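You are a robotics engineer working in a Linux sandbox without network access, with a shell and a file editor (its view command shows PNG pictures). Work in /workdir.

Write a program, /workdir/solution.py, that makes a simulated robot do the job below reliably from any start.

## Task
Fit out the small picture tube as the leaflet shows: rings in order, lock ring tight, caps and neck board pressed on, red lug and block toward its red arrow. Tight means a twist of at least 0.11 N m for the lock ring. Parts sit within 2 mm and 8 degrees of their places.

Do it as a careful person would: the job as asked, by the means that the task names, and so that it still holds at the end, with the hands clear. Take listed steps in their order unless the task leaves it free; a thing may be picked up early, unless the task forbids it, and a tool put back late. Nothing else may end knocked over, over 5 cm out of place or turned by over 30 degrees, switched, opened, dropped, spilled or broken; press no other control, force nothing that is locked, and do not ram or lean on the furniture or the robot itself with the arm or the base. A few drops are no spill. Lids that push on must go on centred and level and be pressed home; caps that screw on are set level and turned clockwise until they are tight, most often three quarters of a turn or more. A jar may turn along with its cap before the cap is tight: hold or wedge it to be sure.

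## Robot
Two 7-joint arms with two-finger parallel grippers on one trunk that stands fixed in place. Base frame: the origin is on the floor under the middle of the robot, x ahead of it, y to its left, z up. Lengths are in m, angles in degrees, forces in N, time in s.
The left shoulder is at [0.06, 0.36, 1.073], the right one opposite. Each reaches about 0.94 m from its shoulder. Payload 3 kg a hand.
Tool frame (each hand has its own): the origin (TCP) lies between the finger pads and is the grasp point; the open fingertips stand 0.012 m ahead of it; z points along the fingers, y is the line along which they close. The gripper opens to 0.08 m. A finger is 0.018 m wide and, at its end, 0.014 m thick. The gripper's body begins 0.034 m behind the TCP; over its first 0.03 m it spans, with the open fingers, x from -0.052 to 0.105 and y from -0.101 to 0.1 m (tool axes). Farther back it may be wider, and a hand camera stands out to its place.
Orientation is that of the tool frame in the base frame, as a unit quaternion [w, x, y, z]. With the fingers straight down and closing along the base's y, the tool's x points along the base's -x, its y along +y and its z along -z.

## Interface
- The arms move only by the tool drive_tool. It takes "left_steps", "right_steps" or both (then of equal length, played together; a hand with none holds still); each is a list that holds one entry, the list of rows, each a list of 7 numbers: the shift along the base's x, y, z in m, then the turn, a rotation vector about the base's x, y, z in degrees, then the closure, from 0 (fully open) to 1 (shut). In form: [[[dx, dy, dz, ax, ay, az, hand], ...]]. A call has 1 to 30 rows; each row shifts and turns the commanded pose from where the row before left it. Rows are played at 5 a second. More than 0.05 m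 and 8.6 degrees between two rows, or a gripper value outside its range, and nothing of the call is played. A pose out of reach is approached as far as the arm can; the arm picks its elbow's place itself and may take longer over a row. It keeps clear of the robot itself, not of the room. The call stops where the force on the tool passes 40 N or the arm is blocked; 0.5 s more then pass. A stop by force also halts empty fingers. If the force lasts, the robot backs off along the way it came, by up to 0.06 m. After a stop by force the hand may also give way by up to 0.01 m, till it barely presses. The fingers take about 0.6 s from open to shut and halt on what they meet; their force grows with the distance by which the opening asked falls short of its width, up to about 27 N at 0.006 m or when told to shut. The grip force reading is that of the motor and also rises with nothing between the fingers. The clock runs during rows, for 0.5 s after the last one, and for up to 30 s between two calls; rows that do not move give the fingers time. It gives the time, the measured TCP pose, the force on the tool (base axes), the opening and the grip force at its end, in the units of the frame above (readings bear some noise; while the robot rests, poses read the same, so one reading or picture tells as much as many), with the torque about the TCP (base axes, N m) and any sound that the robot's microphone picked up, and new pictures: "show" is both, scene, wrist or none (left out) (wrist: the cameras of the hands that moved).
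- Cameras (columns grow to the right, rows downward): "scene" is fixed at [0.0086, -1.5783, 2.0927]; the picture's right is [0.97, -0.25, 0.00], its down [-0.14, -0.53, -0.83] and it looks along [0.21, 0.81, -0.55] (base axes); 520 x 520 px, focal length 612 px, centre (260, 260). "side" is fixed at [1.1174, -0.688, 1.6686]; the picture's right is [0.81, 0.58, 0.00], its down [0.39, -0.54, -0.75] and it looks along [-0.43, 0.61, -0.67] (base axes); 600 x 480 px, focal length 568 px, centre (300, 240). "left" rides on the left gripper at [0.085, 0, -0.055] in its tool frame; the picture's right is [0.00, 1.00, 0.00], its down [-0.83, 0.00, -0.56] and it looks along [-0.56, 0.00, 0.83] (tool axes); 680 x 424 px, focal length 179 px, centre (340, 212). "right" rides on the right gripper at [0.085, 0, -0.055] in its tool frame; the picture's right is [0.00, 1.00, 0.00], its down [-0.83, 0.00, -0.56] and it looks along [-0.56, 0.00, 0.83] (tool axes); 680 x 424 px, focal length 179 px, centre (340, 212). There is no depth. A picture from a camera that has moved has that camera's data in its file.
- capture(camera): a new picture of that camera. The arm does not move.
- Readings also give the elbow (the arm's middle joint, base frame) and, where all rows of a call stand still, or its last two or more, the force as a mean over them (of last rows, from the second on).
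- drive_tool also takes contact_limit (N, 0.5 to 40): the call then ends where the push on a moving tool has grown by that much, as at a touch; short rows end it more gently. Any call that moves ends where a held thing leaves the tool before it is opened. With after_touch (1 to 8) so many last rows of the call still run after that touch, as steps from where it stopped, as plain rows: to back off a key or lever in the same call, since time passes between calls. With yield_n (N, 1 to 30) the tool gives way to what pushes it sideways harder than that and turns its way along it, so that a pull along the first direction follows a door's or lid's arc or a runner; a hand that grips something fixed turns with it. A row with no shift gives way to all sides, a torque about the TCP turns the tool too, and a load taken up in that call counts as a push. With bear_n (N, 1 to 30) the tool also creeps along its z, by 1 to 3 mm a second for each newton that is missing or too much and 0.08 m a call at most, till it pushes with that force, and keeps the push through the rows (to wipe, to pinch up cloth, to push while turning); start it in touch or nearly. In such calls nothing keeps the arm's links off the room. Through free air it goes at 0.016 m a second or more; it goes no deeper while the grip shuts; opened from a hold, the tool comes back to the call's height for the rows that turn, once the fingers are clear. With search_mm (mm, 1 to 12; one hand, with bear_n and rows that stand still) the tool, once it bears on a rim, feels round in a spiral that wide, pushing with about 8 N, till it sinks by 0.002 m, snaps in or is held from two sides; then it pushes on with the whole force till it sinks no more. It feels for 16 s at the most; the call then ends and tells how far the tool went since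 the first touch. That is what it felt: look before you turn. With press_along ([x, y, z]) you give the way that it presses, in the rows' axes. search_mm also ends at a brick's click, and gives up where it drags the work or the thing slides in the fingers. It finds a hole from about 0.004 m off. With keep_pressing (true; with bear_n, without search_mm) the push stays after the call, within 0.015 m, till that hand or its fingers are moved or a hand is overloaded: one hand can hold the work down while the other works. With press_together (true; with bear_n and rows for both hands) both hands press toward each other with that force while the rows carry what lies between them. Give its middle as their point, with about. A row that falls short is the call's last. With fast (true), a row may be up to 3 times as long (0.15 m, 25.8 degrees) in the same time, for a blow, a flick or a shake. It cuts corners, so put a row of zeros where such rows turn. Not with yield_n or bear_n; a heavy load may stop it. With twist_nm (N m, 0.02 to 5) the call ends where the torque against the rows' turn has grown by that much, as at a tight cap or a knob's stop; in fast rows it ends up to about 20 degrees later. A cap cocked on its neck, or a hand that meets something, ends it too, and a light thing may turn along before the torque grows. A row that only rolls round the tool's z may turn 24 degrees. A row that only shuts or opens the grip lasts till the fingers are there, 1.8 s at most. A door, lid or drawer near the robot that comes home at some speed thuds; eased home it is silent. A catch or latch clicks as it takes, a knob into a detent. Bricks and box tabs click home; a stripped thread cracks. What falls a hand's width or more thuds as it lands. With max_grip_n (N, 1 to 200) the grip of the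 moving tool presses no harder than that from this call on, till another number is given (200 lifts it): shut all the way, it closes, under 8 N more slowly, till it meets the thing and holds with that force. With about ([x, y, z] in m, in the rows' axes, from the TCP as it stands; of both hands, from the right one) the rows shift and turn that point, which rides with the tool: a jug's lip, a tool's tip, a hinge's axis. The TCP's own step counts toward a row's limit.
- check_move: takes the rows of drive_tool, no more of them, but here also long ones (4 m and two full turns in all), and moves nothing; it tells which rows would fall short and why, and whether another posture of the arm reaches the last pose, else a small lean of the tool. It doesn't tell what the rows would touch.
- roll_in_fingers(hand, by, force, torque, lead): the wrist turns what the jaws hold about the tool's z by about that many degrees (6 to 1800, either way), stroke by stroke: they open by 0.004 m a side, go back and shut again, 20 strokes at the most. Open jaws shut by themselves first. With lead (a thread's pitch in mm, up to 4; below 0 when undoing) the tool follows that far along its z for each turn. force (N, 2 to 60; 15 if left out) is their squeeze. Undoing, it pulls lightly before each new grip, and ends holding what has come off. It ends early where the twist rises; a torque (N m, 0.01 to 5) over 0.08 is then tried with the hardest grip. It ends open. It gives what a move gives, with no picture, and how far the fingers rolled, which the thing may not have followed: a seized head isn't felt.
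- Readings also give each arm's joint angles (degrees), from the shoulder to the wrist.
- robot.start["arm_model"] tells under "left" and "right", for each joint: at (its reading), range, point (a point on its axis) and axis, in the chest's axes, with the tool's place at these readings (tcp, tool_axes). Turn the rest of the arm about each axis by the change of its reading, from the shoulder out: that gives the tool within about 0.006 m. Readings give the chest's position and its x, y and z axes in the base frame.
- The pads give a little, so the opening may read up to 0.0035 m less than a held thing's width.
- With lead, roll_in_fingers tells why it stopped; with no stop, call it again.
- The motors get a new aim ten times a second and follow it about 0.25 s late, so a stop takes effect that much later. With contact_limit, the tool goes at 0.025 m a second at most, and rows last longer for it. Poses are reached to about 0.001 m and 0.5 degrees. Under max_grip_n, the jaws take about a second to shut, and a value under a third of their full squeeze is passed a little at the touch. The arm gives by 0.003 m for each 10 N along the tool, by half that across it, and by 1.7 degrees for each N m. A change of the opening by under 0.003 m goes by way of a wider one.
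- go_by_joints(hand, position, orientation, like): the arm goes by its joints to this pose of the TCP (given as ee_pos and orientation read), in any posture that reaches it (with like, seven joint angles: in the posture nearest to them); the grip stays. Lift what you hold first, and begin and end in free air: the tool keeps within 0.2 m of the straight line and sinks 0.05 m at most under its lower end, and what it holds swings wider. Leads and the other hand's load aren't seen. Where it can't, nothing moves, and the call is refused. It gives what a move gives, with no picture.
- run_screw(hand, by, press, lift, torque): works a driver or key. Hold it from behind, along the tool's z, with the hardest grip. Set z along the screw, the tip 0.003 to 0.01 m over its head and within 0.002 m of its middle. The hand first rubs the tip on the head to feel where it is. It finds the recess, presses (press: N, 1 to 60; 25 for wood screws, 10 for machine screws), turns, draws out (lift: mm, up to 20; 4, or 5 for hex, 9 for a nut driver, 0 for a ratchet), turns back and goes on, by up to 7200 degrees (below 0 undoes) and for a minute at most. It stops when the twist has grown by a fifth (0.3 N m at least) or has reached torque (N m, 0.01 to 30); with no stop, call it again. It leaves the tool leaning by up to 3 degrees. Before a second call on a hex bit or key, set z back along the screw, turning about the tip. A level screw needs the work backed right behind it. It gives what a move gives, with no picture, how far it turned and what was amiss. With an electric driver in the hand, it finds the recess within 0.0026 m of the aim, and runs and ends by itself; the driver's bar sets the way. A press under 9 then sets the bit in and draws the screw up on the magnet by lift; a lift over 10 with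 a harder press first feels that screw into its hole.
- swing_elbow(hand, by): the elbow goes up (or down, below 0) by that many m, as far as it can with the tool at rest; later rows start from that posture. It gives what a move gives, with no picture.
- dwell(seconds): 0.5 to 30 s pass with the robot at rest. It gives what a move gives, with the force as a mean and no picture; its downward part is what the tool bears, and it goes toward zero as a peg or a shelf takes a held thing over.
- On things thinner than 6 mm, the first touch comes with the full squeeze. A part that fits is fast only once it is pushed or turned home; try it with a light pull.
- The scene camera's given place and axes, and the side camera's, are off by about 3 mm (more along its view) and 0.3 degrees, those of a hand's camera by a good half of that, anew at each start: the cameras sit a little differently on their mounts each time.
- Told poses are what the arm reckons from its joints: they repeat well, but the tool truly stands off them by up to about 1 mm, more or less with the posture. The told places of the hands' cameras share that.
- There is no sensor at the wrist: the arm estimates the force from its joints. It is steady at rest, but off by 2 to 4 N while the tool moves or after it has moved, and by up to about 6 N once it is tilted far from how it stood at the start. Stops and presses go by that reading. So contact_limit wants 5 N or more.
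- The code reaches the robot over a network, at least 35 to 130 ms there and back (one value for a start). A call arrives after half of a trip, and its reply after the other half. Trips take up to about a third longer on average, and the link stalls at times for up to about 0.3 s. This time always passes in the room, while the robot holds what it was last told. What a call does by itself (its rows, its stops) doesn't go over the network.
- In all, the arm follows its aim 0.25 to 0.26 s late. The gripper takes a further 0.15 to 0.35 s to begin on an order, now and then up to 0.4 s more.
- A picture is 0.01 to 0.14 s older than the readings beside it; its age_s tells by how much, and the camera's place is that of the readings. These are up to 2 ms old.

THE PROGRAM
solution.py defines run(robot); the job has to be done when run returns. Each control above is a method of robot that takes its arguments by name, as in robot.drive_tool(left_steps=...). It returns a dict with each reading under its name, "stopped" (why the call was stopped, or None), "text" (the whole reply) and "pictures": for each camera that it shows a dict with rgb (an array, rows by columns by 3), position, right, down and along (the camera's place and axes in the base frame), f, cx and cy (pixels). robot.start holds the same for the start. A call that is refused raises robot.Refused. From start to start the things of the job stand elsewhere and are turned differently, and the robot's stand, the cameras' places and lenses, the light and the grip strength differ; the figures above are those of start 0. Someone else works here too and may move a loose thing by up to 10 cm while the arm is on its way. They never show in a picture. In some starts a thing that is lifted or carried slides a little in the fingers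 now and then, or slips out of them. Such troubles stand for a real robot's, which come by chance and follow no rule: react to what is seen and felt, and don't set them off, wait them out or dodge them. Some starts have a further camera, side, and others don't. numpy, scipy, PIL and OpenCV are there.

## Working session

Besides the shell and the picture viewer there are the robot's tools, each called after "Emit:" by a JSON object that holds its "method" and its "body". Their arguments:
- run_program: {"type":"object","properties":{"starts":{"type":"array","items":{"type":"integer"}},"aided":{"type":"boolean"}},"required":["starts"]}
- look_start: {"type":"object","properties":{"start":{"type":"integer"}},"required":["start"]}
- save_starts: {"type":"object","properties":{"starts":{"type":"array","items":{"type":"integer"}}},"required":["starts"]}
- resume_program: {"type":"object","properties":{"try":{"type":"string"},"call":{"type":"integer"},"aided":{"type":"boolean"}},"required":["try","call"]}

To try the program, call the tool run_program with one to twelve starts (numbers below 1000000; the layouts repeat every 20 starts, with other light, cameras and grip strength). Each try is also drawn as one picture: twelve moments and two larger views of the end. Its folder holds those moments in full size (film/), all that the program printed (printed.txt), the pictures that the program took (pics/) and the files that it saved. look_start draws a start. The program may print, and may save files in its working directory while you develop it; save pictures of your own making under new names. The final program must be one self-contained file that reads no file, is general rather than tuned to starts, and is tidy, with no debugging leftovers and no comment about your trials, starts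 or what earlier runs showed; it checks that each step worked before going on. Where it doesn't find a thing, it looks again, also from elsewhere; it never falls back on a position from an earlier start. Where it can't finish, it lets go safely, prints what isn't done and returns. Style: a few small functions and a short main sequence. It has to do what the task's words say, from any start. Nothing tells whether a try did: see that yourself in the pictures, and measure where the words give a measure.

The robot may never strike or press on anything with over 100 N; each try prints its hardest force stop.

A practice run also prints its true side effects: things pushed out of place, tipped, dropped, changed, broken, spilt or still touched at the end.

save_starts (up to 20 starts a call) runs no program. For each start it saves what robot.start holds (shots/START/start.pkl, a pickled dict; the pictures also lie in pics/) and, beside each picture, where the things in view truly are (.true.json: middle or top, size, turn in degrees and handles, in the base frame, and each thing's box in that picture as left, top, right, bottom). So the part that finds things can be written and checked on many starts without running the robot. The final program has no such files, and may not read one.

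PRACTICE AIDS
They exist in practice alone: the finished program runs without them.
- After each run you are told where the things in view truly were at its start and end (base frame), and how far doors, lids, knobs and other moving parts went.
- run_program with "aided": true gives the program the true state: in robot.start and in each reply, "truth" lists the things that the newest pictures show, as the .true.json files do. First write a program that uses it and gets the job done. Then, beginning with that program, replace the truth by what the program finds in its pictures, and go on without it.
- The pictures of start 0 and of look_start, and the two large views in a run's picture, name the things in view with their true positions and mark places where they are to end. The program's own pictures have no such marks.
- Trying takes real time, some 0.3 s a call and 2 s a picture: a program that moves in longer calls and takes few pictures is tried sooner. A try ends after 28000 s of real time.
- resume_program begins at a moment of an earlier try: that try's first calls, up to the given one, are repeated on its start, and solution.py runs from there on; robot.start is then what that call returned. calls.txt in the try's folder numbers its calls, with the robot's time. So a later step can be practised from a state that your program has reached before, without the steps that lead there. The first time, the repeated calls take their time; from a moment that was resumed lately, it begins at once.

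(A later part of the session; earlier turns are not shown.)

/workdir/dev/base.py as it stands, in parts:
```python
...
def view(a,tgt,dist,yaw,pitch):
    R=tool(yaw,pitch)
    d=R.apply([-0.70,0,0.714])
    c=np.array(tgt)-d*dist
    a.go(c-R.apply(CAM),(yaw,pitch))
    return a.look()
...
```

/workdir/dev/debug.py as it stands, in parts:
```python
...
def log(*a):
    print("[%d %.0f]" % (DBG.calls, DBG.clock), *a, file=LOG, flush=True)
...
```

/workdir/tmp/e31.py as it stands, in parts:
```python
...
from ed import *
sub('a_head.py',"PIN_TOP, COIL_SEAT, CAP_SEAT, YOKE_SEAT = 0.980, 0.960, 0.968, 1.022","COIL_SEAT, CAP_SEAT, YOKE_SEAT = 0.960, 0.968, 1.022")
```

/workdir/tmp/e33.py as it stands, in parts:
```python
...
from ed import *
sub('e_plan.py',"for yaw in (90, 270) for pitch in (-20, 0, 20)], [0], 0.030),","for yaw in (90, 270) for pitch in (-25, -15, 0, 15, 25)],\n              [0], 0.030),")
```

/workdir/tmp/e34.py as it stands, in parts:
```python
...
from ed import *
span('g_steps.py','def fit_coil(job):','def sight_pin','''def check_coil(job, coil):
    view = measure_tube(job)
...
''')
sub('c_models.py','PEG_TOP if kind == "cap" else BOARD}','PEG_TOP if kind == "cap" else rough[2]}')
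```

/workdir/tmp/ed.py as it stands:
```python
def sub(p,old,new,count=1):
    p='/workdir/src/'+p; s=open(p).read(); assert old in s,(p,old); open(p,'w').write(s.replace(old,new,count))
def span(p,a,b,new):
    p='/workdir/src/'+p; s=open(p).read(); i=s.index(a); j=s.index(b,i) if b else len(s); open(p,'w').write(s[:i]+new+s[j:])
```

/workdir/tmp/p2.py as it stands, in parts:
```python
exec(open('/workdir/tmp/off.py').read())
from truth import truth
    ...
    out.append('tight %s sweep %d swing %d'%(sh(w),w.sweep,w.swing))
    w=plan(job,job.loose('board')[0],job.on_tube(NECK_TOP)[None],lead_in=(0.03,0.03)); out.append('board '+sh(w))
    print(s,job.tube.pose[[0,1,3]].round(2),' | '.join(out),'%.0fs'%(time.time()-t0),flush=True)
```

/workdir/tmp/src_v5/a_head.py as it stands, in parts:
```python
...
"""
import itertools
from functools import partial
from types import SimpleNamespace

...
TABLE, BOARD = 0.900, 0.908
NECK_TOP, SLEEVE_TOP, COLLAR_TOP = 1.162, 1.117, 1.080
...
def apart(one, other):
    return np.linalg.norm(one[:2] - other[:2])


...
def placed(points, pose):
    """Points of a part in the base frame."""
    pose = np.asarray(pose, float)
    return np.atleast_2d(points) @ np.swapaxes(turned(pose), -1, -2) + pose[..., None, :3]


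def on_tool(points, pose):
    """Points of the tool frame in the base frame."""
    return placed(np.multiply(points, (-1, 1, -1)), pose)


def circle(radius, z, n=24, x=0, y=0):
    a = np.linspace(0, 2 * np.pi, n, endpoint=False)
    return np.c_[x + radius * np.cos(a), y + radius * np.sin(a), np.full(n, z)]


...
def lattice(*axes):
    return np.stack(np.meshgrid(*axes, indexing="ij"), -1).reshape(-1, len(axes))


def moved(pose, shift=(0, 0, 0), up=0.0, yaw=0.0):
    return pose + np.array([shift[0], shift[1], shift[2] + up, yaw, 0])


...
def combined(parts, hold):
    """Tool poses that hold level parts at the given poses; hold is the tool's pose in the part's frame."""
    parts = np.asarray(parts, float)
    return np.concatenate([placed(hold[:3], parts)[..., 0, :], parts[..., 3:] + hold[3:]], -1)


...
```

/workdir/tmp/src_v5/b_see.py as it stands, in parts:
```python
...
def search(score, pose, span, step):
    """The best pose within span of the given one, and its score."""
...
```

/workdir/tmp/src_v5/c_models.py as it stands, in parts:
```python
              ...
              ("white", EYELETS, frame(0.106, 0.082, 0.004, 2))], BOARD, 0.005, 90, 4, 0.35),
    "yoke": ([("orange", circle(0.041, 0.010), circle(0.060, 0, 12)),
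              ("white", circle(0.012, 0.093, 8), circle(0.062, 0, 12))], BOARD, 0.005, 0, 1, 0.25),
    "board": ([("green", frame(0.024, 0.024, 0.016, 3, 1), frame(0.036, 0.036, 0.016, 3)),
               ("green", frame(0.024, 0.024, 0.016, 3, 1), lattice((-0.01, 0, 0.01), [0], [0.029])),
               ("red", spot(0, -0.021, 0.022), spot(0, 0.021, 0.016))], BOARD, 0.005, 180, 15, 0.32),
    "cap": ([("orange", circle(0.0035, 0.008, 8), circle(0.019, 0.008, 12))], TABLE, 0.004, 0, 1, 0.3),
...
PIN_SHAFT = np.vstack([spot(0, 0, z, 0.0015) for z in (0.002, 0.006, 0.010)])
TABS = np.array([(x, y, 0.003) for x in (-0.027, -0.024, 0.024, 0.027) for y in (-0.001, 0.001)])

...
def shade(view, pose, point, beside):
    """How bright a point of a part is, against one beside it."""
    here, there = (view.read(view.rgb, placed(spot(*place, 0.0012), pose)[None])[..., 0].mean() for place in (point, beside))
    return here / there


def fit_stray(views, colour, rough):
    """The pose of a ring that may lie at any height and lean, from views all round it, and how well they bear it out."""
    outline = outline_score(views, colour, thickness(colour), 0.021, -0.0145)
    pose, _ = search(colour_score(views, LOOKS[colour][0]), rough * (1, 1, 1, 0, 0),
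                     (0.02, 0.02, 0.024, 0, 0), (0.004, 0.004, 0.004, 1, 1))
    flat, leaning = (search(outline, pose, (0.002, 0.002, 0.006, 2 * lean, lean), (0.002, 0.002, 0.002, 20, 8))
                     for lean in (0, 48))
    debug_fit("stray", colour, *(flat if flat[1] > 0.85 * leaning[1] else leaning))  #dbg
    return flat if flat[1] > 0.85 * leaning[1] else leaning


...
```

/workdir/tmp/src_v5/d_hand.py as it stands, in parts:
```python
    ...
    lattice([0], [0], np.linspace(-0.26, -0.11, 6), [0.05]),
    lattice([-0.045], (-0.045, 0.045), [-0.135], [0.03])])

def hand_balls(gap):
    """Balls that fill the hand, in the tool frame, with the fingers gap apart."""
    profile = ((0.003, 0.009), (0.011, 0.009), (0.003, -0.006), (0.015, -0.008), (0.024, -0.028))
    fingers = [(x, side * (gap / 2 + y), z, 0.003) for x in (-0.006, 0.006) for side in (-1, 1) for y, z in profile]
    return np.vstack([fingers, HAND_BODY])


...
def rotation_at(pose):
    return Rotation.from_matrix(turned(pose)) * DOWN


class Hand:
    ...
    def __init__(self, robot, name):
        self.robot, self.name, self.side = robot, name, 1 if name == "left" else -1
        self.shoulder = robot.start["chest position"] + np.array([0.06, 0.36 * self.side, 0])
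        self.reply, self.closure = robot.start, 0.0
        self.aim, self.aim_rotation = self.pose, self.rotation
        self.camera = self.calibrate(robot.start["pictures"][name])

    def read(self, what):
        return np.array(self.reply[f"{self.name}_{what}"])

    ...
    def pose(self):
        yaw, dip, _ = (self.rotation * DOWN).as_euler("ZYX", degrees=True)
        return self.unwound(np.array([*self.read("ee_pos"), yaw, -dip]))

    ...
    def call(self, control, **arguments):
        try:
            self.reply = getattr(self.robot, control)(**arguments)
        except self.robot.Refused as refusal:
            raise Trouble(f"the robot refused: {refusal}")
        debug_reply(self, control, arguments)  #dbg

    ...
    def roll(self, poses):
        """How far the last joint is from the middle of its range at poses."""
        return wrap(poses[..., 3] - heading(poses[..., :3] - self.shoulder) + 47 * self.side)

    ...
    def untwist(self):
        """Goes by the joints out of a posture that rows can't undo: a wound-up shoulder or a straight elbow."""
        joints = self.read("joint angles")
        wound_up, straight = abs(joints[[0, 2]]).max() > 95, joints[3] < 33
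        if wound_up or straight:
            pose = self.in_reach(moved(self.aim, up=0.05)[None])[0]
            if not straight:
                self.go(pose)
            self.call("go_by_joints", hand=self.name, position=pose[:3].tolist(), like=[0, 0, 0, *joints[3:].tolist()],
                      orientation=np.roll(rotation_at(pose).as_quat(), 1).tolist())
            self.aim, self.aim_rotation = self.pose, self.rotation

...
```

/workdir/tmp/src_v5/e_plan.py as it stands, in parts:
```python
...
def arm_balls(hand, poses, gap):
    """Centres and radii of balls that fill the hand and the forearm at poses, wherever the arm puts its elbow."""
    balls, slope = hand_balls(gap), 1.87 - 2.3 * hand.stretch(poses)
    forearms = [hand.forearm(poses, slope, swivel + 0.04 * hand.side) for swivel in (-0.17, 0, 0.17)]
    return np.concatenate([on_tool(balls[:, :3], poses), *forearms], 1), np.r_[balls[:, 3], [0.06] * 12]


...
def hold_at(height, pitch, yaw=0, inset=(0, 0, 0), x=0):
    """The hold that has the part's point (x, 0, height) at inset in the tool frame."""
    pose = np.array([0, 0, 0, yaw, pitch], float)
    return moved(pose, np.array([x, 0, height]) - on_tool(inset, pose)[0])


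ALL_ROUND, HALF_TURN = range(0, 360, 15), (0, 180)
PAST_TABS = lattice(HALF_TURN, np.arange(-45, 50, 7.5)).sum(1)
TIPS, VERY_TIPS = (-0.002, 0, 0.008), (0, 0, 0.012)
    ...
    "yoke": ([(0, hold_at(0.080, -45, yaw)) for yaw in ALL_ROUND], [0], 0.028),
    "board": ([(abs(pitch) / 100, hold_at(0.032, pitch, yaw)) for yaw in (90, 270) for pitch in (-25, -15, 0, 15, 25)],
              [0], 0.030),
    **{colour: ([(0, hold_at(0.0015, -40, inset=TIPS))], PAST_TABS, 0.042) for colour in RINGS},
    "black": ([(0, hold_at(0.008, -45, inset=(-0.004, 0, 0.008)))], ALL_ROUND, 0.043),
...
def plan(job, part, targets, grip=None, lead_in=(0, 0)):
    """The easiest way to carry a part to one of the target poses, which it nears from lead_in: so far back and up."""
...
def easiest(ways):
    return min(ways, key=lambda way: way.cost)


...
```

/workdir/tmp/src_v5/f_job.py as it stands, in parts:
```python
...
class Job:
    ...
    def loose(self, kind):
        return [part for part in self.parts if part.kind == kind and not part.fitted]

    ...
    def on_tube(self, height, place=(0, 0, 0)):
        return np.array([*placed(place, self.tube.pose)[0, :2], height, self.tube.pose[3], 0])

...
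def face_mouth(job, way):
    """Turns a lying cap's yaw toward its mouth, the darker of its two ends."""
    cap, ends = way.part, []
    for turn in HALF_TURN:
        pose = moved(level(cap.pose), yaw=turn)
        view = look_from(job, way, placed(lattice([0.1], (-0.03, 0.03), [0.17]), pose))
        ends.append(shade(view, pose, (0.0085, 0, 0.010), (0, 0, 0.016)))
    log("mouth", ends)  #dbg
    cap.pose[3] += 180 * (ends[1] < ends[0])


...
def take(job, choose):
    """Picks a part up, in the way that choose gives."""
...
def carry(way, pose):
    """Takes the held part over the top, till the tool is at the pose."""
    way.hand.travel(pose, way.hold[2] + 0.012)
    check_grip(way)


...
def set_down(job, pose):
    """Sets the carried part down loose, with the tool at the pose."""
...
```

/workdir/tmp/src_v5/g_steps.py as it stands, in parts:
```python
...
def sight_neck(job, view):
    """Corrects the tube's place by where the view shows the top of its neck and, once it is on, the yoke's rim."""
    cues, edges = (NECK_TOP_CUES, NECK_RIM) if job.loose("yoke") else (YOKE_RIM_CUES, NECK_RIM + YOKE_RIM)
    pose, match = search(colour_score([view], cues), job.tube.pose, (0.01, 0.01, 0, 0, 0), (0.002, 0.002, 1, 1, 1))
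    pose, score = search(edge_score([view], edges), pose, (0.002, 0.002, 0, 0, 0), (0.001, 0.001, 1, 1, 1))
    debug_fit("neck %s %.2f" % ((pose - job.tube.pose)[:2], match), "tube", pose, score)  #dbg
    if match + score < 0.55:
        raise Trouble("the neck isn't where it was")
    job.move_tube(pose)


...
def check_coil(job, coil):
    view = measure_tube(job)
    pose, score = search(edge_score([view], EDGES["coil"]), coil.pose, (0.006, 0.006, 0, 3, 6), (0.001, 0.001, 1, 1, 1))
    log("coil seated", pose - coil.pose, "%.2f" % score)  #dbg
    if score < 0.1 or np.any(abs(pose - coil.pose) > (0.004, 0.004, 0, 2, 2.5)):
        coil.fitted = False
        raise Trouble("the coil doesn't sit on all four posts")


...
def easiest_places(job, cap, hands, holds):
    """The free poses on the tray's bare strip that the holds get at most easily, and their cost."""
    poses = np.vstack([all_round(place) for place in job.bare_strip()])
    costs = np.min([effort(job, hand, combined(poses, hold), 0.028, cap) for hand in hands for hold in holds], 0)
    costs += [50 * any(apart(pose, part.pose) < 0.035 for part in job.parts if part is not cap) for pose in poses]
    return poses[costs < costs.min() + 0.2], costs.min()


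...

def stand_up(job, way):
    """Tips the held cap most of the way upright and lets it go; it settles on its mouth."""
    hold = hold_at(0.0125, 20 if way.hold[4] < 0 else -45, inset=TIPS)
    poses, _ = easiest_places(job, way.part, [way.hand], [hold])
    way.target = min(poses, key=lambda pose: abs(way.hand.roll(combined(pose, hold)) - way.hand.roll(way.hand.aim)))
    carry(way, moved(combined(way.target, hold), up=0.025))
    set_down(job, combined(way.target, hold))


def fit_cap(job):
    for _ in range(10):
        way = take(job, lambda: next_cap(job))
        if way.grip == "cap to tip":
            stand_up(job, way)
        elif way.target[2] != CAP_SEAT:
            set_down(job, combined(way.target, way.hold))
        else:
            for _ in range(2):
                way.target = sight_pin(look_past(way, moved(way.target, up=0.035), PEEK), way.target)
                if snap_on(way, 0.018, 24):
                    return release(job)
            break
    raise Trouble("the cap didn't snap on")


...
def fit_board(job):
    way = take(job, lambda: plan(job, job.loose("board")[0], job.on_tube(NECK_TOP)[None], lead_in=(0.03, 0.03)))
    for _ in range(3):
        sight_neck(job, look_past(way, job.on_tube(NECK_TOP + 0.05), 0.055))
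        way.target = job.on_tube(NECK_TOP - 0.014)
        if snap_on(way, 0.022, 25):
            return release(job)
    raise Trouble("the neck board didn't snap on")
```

```bash
cd /workdir; grep -n -B8 -A8 "refused" runs/025_start41/log.txt | cut -c1-260 | head -90; echo; grep -n -B6 -A4 "refused" runs/025_start44/log.txt | cut -c1-260 | head -60
```

```text
234-[646 1041] top 0.3242429
235-[646 1041] fine cap [  0.6771  -0.1677   0.908    0.     180.    ] 0.60 err [0.1 0.3] yaw -26 z 0.916 tilt 180
236-[646 1041] way cap cap to tip right 0.5 [  0.6734  -0.1656   0.9241 510.     -45.    ] [  0.6734  -0.1656   0.9241 510.     -45.    ]
237-[654 1056] spot cap [ 0.6727 -0.1715  0.908   0.      0.    ] 0.70 err [-4.3 -3.5] yaw -26 z 0.916 tilt 180
238-[657 1059]    fits ['0.900/0:0.32', '0.900/90:0.27', '0.908/0:0.44', '0.908/90:0.25', '0.922/0:0.24', '0.922/90:0.24']
239-[657 1059] top 0.23376091
240-[657 1059] fine cap [  0.6768  -0.1677   0.908    0.     180.    ] 0.48 err [-0.2  0.3] yaw -26 z 0.916 tilt 180
241-[662 1066] took [-0.0001 -0.0002 -0.0004 -0.1603  0.0166] 0.0148
242:[666 1072] TROUBLE a cap the robot refused: it found no way there; nothing moved
243-[666 1072] ===== a cap
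244:[670 1076] TROUBLE a cap the robot refused: it found no way there; nothing moved
245-[670 1076] ===== a cap
246:[674 1080] TROUBLE a cap the robot refused: it found no way there; nothing moved
247-[674 1080] ===== a cap
248:[678 1084] TROUBLE a cap the robot refused: it found no way there; nothing moved

150-[374 590] ===== a green ring
151-[374 590] way green None left 0.8 [  0.5956   0.0214   0.9269 217.5    -40.    ] [  0.7332   0.2259   1.1119 189.7188 -40.    ]
152-[379 598] spot green [0.5989 0.0226 0.918  0.     0.    ] 0.69 err [ 0.9 -0.4] yaw 11 z 0.919 tilt 0
153-[382 600]    fits ['0.900/0:0.24', '0.908/0:0.30', '0.918/0:0.34']
154-[382 600] fine green [0.5989 0.0229 0.918  0.     0.    ] 0.39 err [ 0.9 -0.1] yaw 11 z 0.919 tilt 0
155-[387 606] took [ 0.0004  0.0002 -0.      0.0822  0.0015] 0.0406
156:[390 610] TROUBLE a green ring the robot refused: it found no way there; nothing moved
157-[390 610] ===== a green ring
158-[400 626]   >> l BY JOINTS [ -63.8  -14.6   97.    98.2  -23.3   62.5 -109.1] -> [ 16.9   3.5  25.7  96.5 -41.5  69.7 -99.2] [   0.5958    0.0215    1.2511 -152.751   -39.8936] [ 2.4 -1.2 -0.4]
159-[408 640] tube tube [  0.7364   0.2264   0.9    -95.7812   0.    ] 0.45 err [0.4 0.4] yaw 0 z 1.031 tilt 0
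160-[408 640] way green None left 0.8 [  0.6578  -0.1159   0.9269 202.5    -40.    ] [  0.7328   0.2259   1.1119 189.2188 -40.    ]
```

```bash
cd /workdir; cat > tmp/e30.py <<'EOF'
import sys; sys.path.insert(0,'/workdir/tmp')
from ed import *
sub('a_head.py','import itertools\n','import itertools\nfrom contextlib import suppress\n')
span('c_models.py','    "yoke": ([("orange", circle(0.041, 0.010)','    "board": ([("green"','''    "yoke": ([("orange", circle(0.039, 0.012), circle(0.060, 0, 12)),
              ("black", circle(0.005, 0.094, 8), circle(0.015, 0.094, 12))], BOARD, 0.005, 0, 1, 0.33),
''')
sub('c_models.py','BOARD, 0.005, 180, 15, 0.32)','BOARD, 0.005, 180, 15, 0.22)')
sub('c_models.py','TABS = np.array','''CAP_END = np.vstack([circle(r, 0.0081, n) for r, n in ((0.00075, 3), (0.0019, 8), (0.003, 12))])[:, [2, 0, 1]] + (0, 0, 0.008)
TABS = np.array''')
sub('c_models.py','def fit_stray(','''def hollowness(view, pose):
    """How dark and uneven the end of a lying cap is that faces along the yaw."""
    light = np.log(view.rgb + 7)
    _, evenness = search(lambda poses: -np.nan_to_num(view.read(light, placed(CAP_END, poses)).std(1).mean(1), nan=1),
                         pose, (0.002, 0.002, 0, 0, 0), (0.001, 0.001, 1, 1, 1))
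    return -evenness / shade(view, pose, (0.0085, 0, 0.010), (0, 0, 0.016))


def fit_stray(''')
sub('f_job.py','''toward its mouth, the darker of its two ends."""''','''toward its mouth."""''')
sub('f_job.py','ends.append(shade(view, pose, (0.0085, 0, 0.010), (0, 0, 0.016)))','ends.append(hollowness(view, pose))')
sub('f_job.py','180 * (ends[1] < ends[0])','180 * (ends[1] > ends[0])')
span('g_steps.py','def stand_up(','def fit_cap(','''def stand_up(job, way):
    """Tips the held cap most of a quarter turn and lets it go; one that lay settles on its mouth."""
    hold, lean = hold_at(0.0125, 20 if way.hold[4] < 0 else -45, inset=TIPS), way.part.pose[4] - 90
    poses, _ = easiest_places(job, way.part, [way.hand], [hold])
    way.target = min(poses, key=lambda pose: abs(way.hand.roll(combined(pose, hold)) - way.hand.roll(way.hand.aim)))
    carry(way, moved(combined(way.target, hold), up=0.025))
    set_down(job, combined(way.target, hold))
    way.part.pose = way.target + (0, 0, 0, way.hold[3], lean)


''')
sub('d_hand.py','''"""Goes by the joints out of a posture that rows can't undo: a wound-up shoulder or a straight elbow."""''',
 '''"""Goes by the joints, where it can, out of a posture that rows don't undo: a wound-up shoulder, a straight elbow."""''')
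span('d_hand.py','            self.call("go_by_joints"','            self.aim, self.aim_rotation = self.pose, self.rotation\n\n    def travel','''            with suppress(Trouble):
                self.call("go_by_joints", hand=self.name, position=pose[:3].tolist(), like=[0, 0, 0, *joints[3:].tolist()],
                          orientation=np.roll(rotation_at(pose).as_quat(), 1).tolist())
''')
sub('d_hand.py','''    lattice([-0.045], (-0.045, 0.045), [-0.135], [0.03])])''','''    lattice((-0.018, 0.018), (0.05, 0.07), [-0.125], [0.022]), (0, -0.08, -0.11, 0.02)])''')
sub('d_hand.py','''"""Balls that fill the hand, in the tool frame, with the fingers gap apart."""''','''"""Balls that fill the left hand, in the tool frame, with the fingers gap apart; the right is its mirror image."""''')
sub('e_plan.py','on_tool(balls[:, :3], poses), *forearms]','on_tool(balls[:, :3] * (1, hand.side, 1), poses), *forearms]')
span('e_plan.py','    "board": ([(abs(pitch)','    **{colour: ([(0, hold_at(0.0015','''    "board": ([(abs(pitch) / 100, hold_at(0.032, pitch, yaw)) for yaw in (90, 270) for pitch in LEANS], [0], 0.030),
    "board by its edges": ([(1.5 + abs(pitch) / 100, hold_at(0.020, pitch, yaw)) for yaw in HALF_TURN for pitch in LEANS],
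                           [0], 0.056),
''')
sub('e_plan.py','ALL_ROUND, HALF_TURN = range(0, 360, 15), (0, 180)','ALL_ROUND, HALF_TURN, LEANS = range(0, 360, 15), (0, 180), (-25, -15, 0, 15, 25)')
sub('g_steps.py','''    way = take(job, lambda: plan(job, job.loose("board")[0], job.on_tube(NECK_TOP)[None], lead_in=(0.03, 0.03)))
''','''    way = take(job, lambda: easiest(plan(job, job.loose("board")[0], job.on_tube(NECK_TOP)[None], grip, (0.03, 0.03))
                                    for grip in ("board", "board by its edges")))
''')
sub('g_steps.py','match + score < 0.55','match + score < 0.45')
sub('g_steps.py','if score < 0.1 or np.any','if score < 0.07 or np.any')
EOF
python3 tmp/e30.py && ./mk.sh && python3 tmp/lint.py; ./mk.sh dev
sed -i "s|w=plan(job,job.loose('board')\[0\],job.on_tube(NECK_TOP)\[None\],lead_in=(0.03,0.03)); out.append('board '+sh(w))|out.append('board '+' '.join(sh(plan(job,job.loose('board')[0],job.on_tube(NECK_TOP)[None],g,(0.03,0.03))) for g in ('board','board by its edges')))|" tmp/p2.py; cat tmp/off.py
(python3 tmp/p2.py "range(0,10)" > tmp/p2a.txt 2>&1 & python3 tmp/p2.py "range(10,20)" > tmp/p2b.txt 2>&1; wait); cat tmp/p2a.txt tmp/p2b.txt
```

```text
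1410 solution.py
undefined []
unused ['run', '_', '__init__']
long []
1485 solution.py
import sys,pickle,glob,time,json; sys.path.insert(0,'/workdir/tmp')
from PIL import Image, ImageDraw
exec(''.join(l for f in sorted(glob.glob('/workdir/src/*.py')) for l in open(f) if '#dbg' not in l))
from tools import load,row,top,proj
np.set_printoptions(precision=4,suppress=True,linewidth=200)
NAMES = {"tube": "tube", "coil": "coil", "yoke": "yoke", "board": "neck", "cap": "cap", "grey": "spacer", "black": "lock", "purple": "magnet", "green": "magnet", "blue": "magnet"}
def looks(run):
    L=pickle.load(open(run+'/looks.pkl','rb'))
    fs=sorted([f for f in glob.glob(run+'/pics/*t.png') if not f.split('/')[-1].startswith('000')],key=lambda f:int(f.split('/')[-1].split('_')[0]))
    fs=fs[len(fs)-len(L):]
    for l,f in zip(L,fs): l['file']=f
    return L
def mkview(l):
    return View(load(l['file']),l['place'],l['own'])
def draw(l,sets=(),crop=None,scale=1):
    c=load(l['file']); c['position']=l['place']
    im=Image.fromarray(c['rgb'])
    if crop is None: crop=(0,0,680,424)
    elif len(crop)==2:
        u,v=proj(c,np.array(crop[0])); r=crop[1]; crop=(int(u-r),int(v-r),int(u+r),int(v+r))
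    im=im.crop(crop); im=im.resize((int(im.width*scale),int(im.height*scale)),Image.BICUBIC); d=ImageDraw.Draw(im)
    for P,col in zip(sets,['cyan','yellow','magenta','lime']*9):
        for u,v in (proj(c,P)-crop[:2])*scale: d.ellipse([u-1,v-1,u+1,v+1],fill=col)
    d.text((2,2),l['file'].split('/')[-3][4:]+' '+l['file'].split('/')[-1][:5]+' '+l['tag'],fill='yellow')
    return im
0 [0.73 0.09 9.  ] coil L1.3 p10 pull | R0.3 p-30 | L0.4 p-30 | R0.7 p-44 | R1.7 p-37 | yoke L0.8 p-45 | rings rrrrrrrrr 0.8 | tight L8.1 p45 sweep 80 swing 0 | board L0.7 p25 L1.9 p25 43s
1 [0.78 0.22 3.  ] coil L1.3 p10 | R0.9 p0 move y90 | L0.4 p-45 tip y180 (0.1) | R0.4 p-44 | L0.8 p-37 | R1.0 p-44 | L1.1 p26 | yoke L0.8 p-45 | rings lllllllll 1.2 | tight L8.4 p45 sweep 70 swing 0 | board L6.7 p-25 L1.8 p-15 45s
2 [  0.54   0.13 -85.  ] coil L1.3 p10 | L0.2 p-30 | L0.3 p-37 | R0.6 p-44 | L0.8 p-15 | yoke L0.8 p-45 | rings rllllllrr 0.8 | tight R7.6 p45 sweep 80 swing 60 | board L0.1 p0 L1.6 p0 42s
3 [  0.67   0.28 -92.  ] coil L1.3 p10 | L0.3 p-30 | R0.3 p-44 | L0.5 p15 | L0.8 p26 | yoke L0.8 p-45 | rings lllllllll 0.8 | tight L8.2 p45 sweep 70 swing 240 | board L0.1 p0 L1.6 p0 42s
4 [  0.74   0.23 -96.  ] coil L1.3 p10 | R0.3 p-30 | L0.7 p-44 | L1.8 p-37 | R1.3 p-44 | yoke L0.8 p-45 | rings lllllllll 0.8 | tight L8.6 p45 sweep 90 swing 240 | board L0.3 p15 L1.9 p15 41s
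5 [  0.73   0.23 -93.  ] coil L1.3 p10 | L0.8 p-15 | L0.9 p15 | R1.0 p-30 | R1.1 p-44 | yoke L0.8 p-45 | rings lllllllll 1.1 | tight L8.5 p45 sweep 100 swing 240 | board L0.3 p15 L1.8 p0 42s
6 [  0.68   0.23 -95.  ] coil L1.3 p10 | L0.3 p-15 | R0.4 p-37 | R0.5 p-30 | L1.1 p26 | yoke L0.7 p-45 | rings lllllllll 0.8 | tight L8.1 p45 sweep 80 swing 230 | board L0.1 p0 L1.6 p0 42s
7 [  0.65   0.26 174.  ] coil L1.3 p10 pull | R0.6 p-20 move y0 | L0.4 p-45 tip y180 (0.1) | L2.2 p-40 move y0 | R0.9 p20 tip y0 (0.0) | L0.3 p-15 | L0.3 p-30 | R0.9 p-30 | L1.2 p-15 | yoke L0.8 p-45 | rings lllllllll 0.8 | tight L7.9 p45 sweep 80 swing 140 | board L0.1 p0 L1.6 p0 50s
8 [  0.6    0.19 -92.  ] coil L1.3 p10 | R0.2 p-37 | L0.3 p-30 | L0.3 p-15 | R0.3 p-30 | yoke L0.7 p-45 | rings rlllllrll 0.8 | tight R7.7 p45 sweep 80 swing 70 | board L0.1 p0 L1.6 p0 41s
9 [  0.77   0.22 -89.  ] coil L1.3 p10 | R0.5 p-44 | L0.5 p-30 | L0.6 p-30 | L2.0 p-44 | yoke L0.8 p-45 | rings lllllllll 0.9 | tight L8.8 p45 sweep 80 swing 250 | board L0.4 p25 L4.3 p-25 41s
10 [  0.55   0.22 -93.  ] coil L1.3 p10 | L0.2 p-30 | L0.2 p-30 | R0.7 p-44 | R0.8 p-44 | yoke L0.8 p-45 | rings lllllllll 0.8 | tight R7.7 p45 sweep 80 swing 60 | board L0.1 p0 L1.6 p0 42s
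11 [ 0.69  0.19 87.  ] coil L1.3 p10 | L0.3 p-30 | R0.4 p-30 | R0.6 p-44 | R0.7 p-44 | yoke L0.9 p-45 | rings lllrlllrr 0.9 | tight L7.7 p45 sweep 80 swing 50 | board L0.1 p0 L1.9 p-15 41s
12 [ 0.68  0.23 -8.  ] coil L1.3 p10 | R0.3 p-44 | L0.3 p-15 | R0.6 p-44 | L1.8 p26 | yoke L0.8 p-45 | rings lllllllll 0.8 | tight L8.1 p45 sweep 80 swing 0 | board L0.5 p0 L1.7 p0 42s
13 [  0.57   0.16 -87.  ] coil L1.3 p10 | R0.6 p-20 move y0 | L0.4 p-45 tip y180 (0.1) | R7.8 p-20 move y180 | R0.7 p20 tip y0 (0.0) | R0.2 p-30 | L0.2 p-30 | L0.5 p-15 | R0.8 p-15 | yoke L0.8 p-45 | rings rlllrlrll 0.8 | tight R7.6 p45 sweep 80 swing 60 | board L0.1 p0 L1.6 p0 48s
14 [  0.55   0.23 -95.  ] coil L1.3 p10 | R0.2 p-30 | L0.2 p-30 | L0.3 p-30 | L0.3 p-15 | yoke L0.8 p-45 | rings rllllllll 0.8 | tight R7.7 p45 sweep 80 swing 60 | board L0.1 p0 L1.6 p0 41s
15 [  0.71   0.13 -90.  ] coil L1.3 p10 | R0.7 p-44 | R0.9 p15 | R1.0 p-30 | L3.0 p-44 | yoke L0.8 p-45 | rings rllrlrrrr 0.9 | tight R7.9 p45 sweep 70 swing 80 | board L0.3 p15 L1.8 p15 41s
16 [  0.77   0.13 -83.  ] coil L1.3 p10 | R2.3 p-20 move y0 | R0.2 p-45 tip y180 (0.0) | R0.4 p-44 | L0.6 p-30 | R0.9 p-44 | R3.5 p-44 | yoke L0.8 p-45 | rings lrlllllrr 1.6 | tight L8.6 p45 sweep 90 swing 250 | board L0.4 p25 L5.2 p25 45s
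17 [   0.68    0.24 -180.  ] coil L1.3 p10 | R1.2 p-20 move y0 | L0.3 p-45 tip y180 (0.1) | R9.3 p-20 move y180 | R0.9 p20 tip y0 (0.0) | R0.2 p-30 | L0.3 p-30 | L0.6 p0 | L1.3 p26 | yoke L0.8 p-45 | rings lllllllll 0.8 | tight L7.9 p45 sweep 80 swing 150 | board L0.1 p0 L1.6 p0 46s
18 [  0.62   0.23 -86.  ] coil L1.3 p10 | L0.2 p-30 | R0.5 p-44 | R0.6 p-37 | L0.9 p-15 | yoke L0.7 p-45 | rings lllllllll 0.8 | tight R7.9 p45 sweep 70 swing 80 | board L0.1 p0 L1.6 p0 41s
19 [  0.75   0.12 -96.  ] coil L1.3 p10 | R0.2 p-30 | L0.5 p-30 | R0.5 p-30 | R0.9 p-44 | yoke L0.8 p-45 | rings rllrlllrr 1.0 | tight R8.3 p45 sweep 80 swing 60 | board L0.4 p25 L5.4 p-25 41s
```

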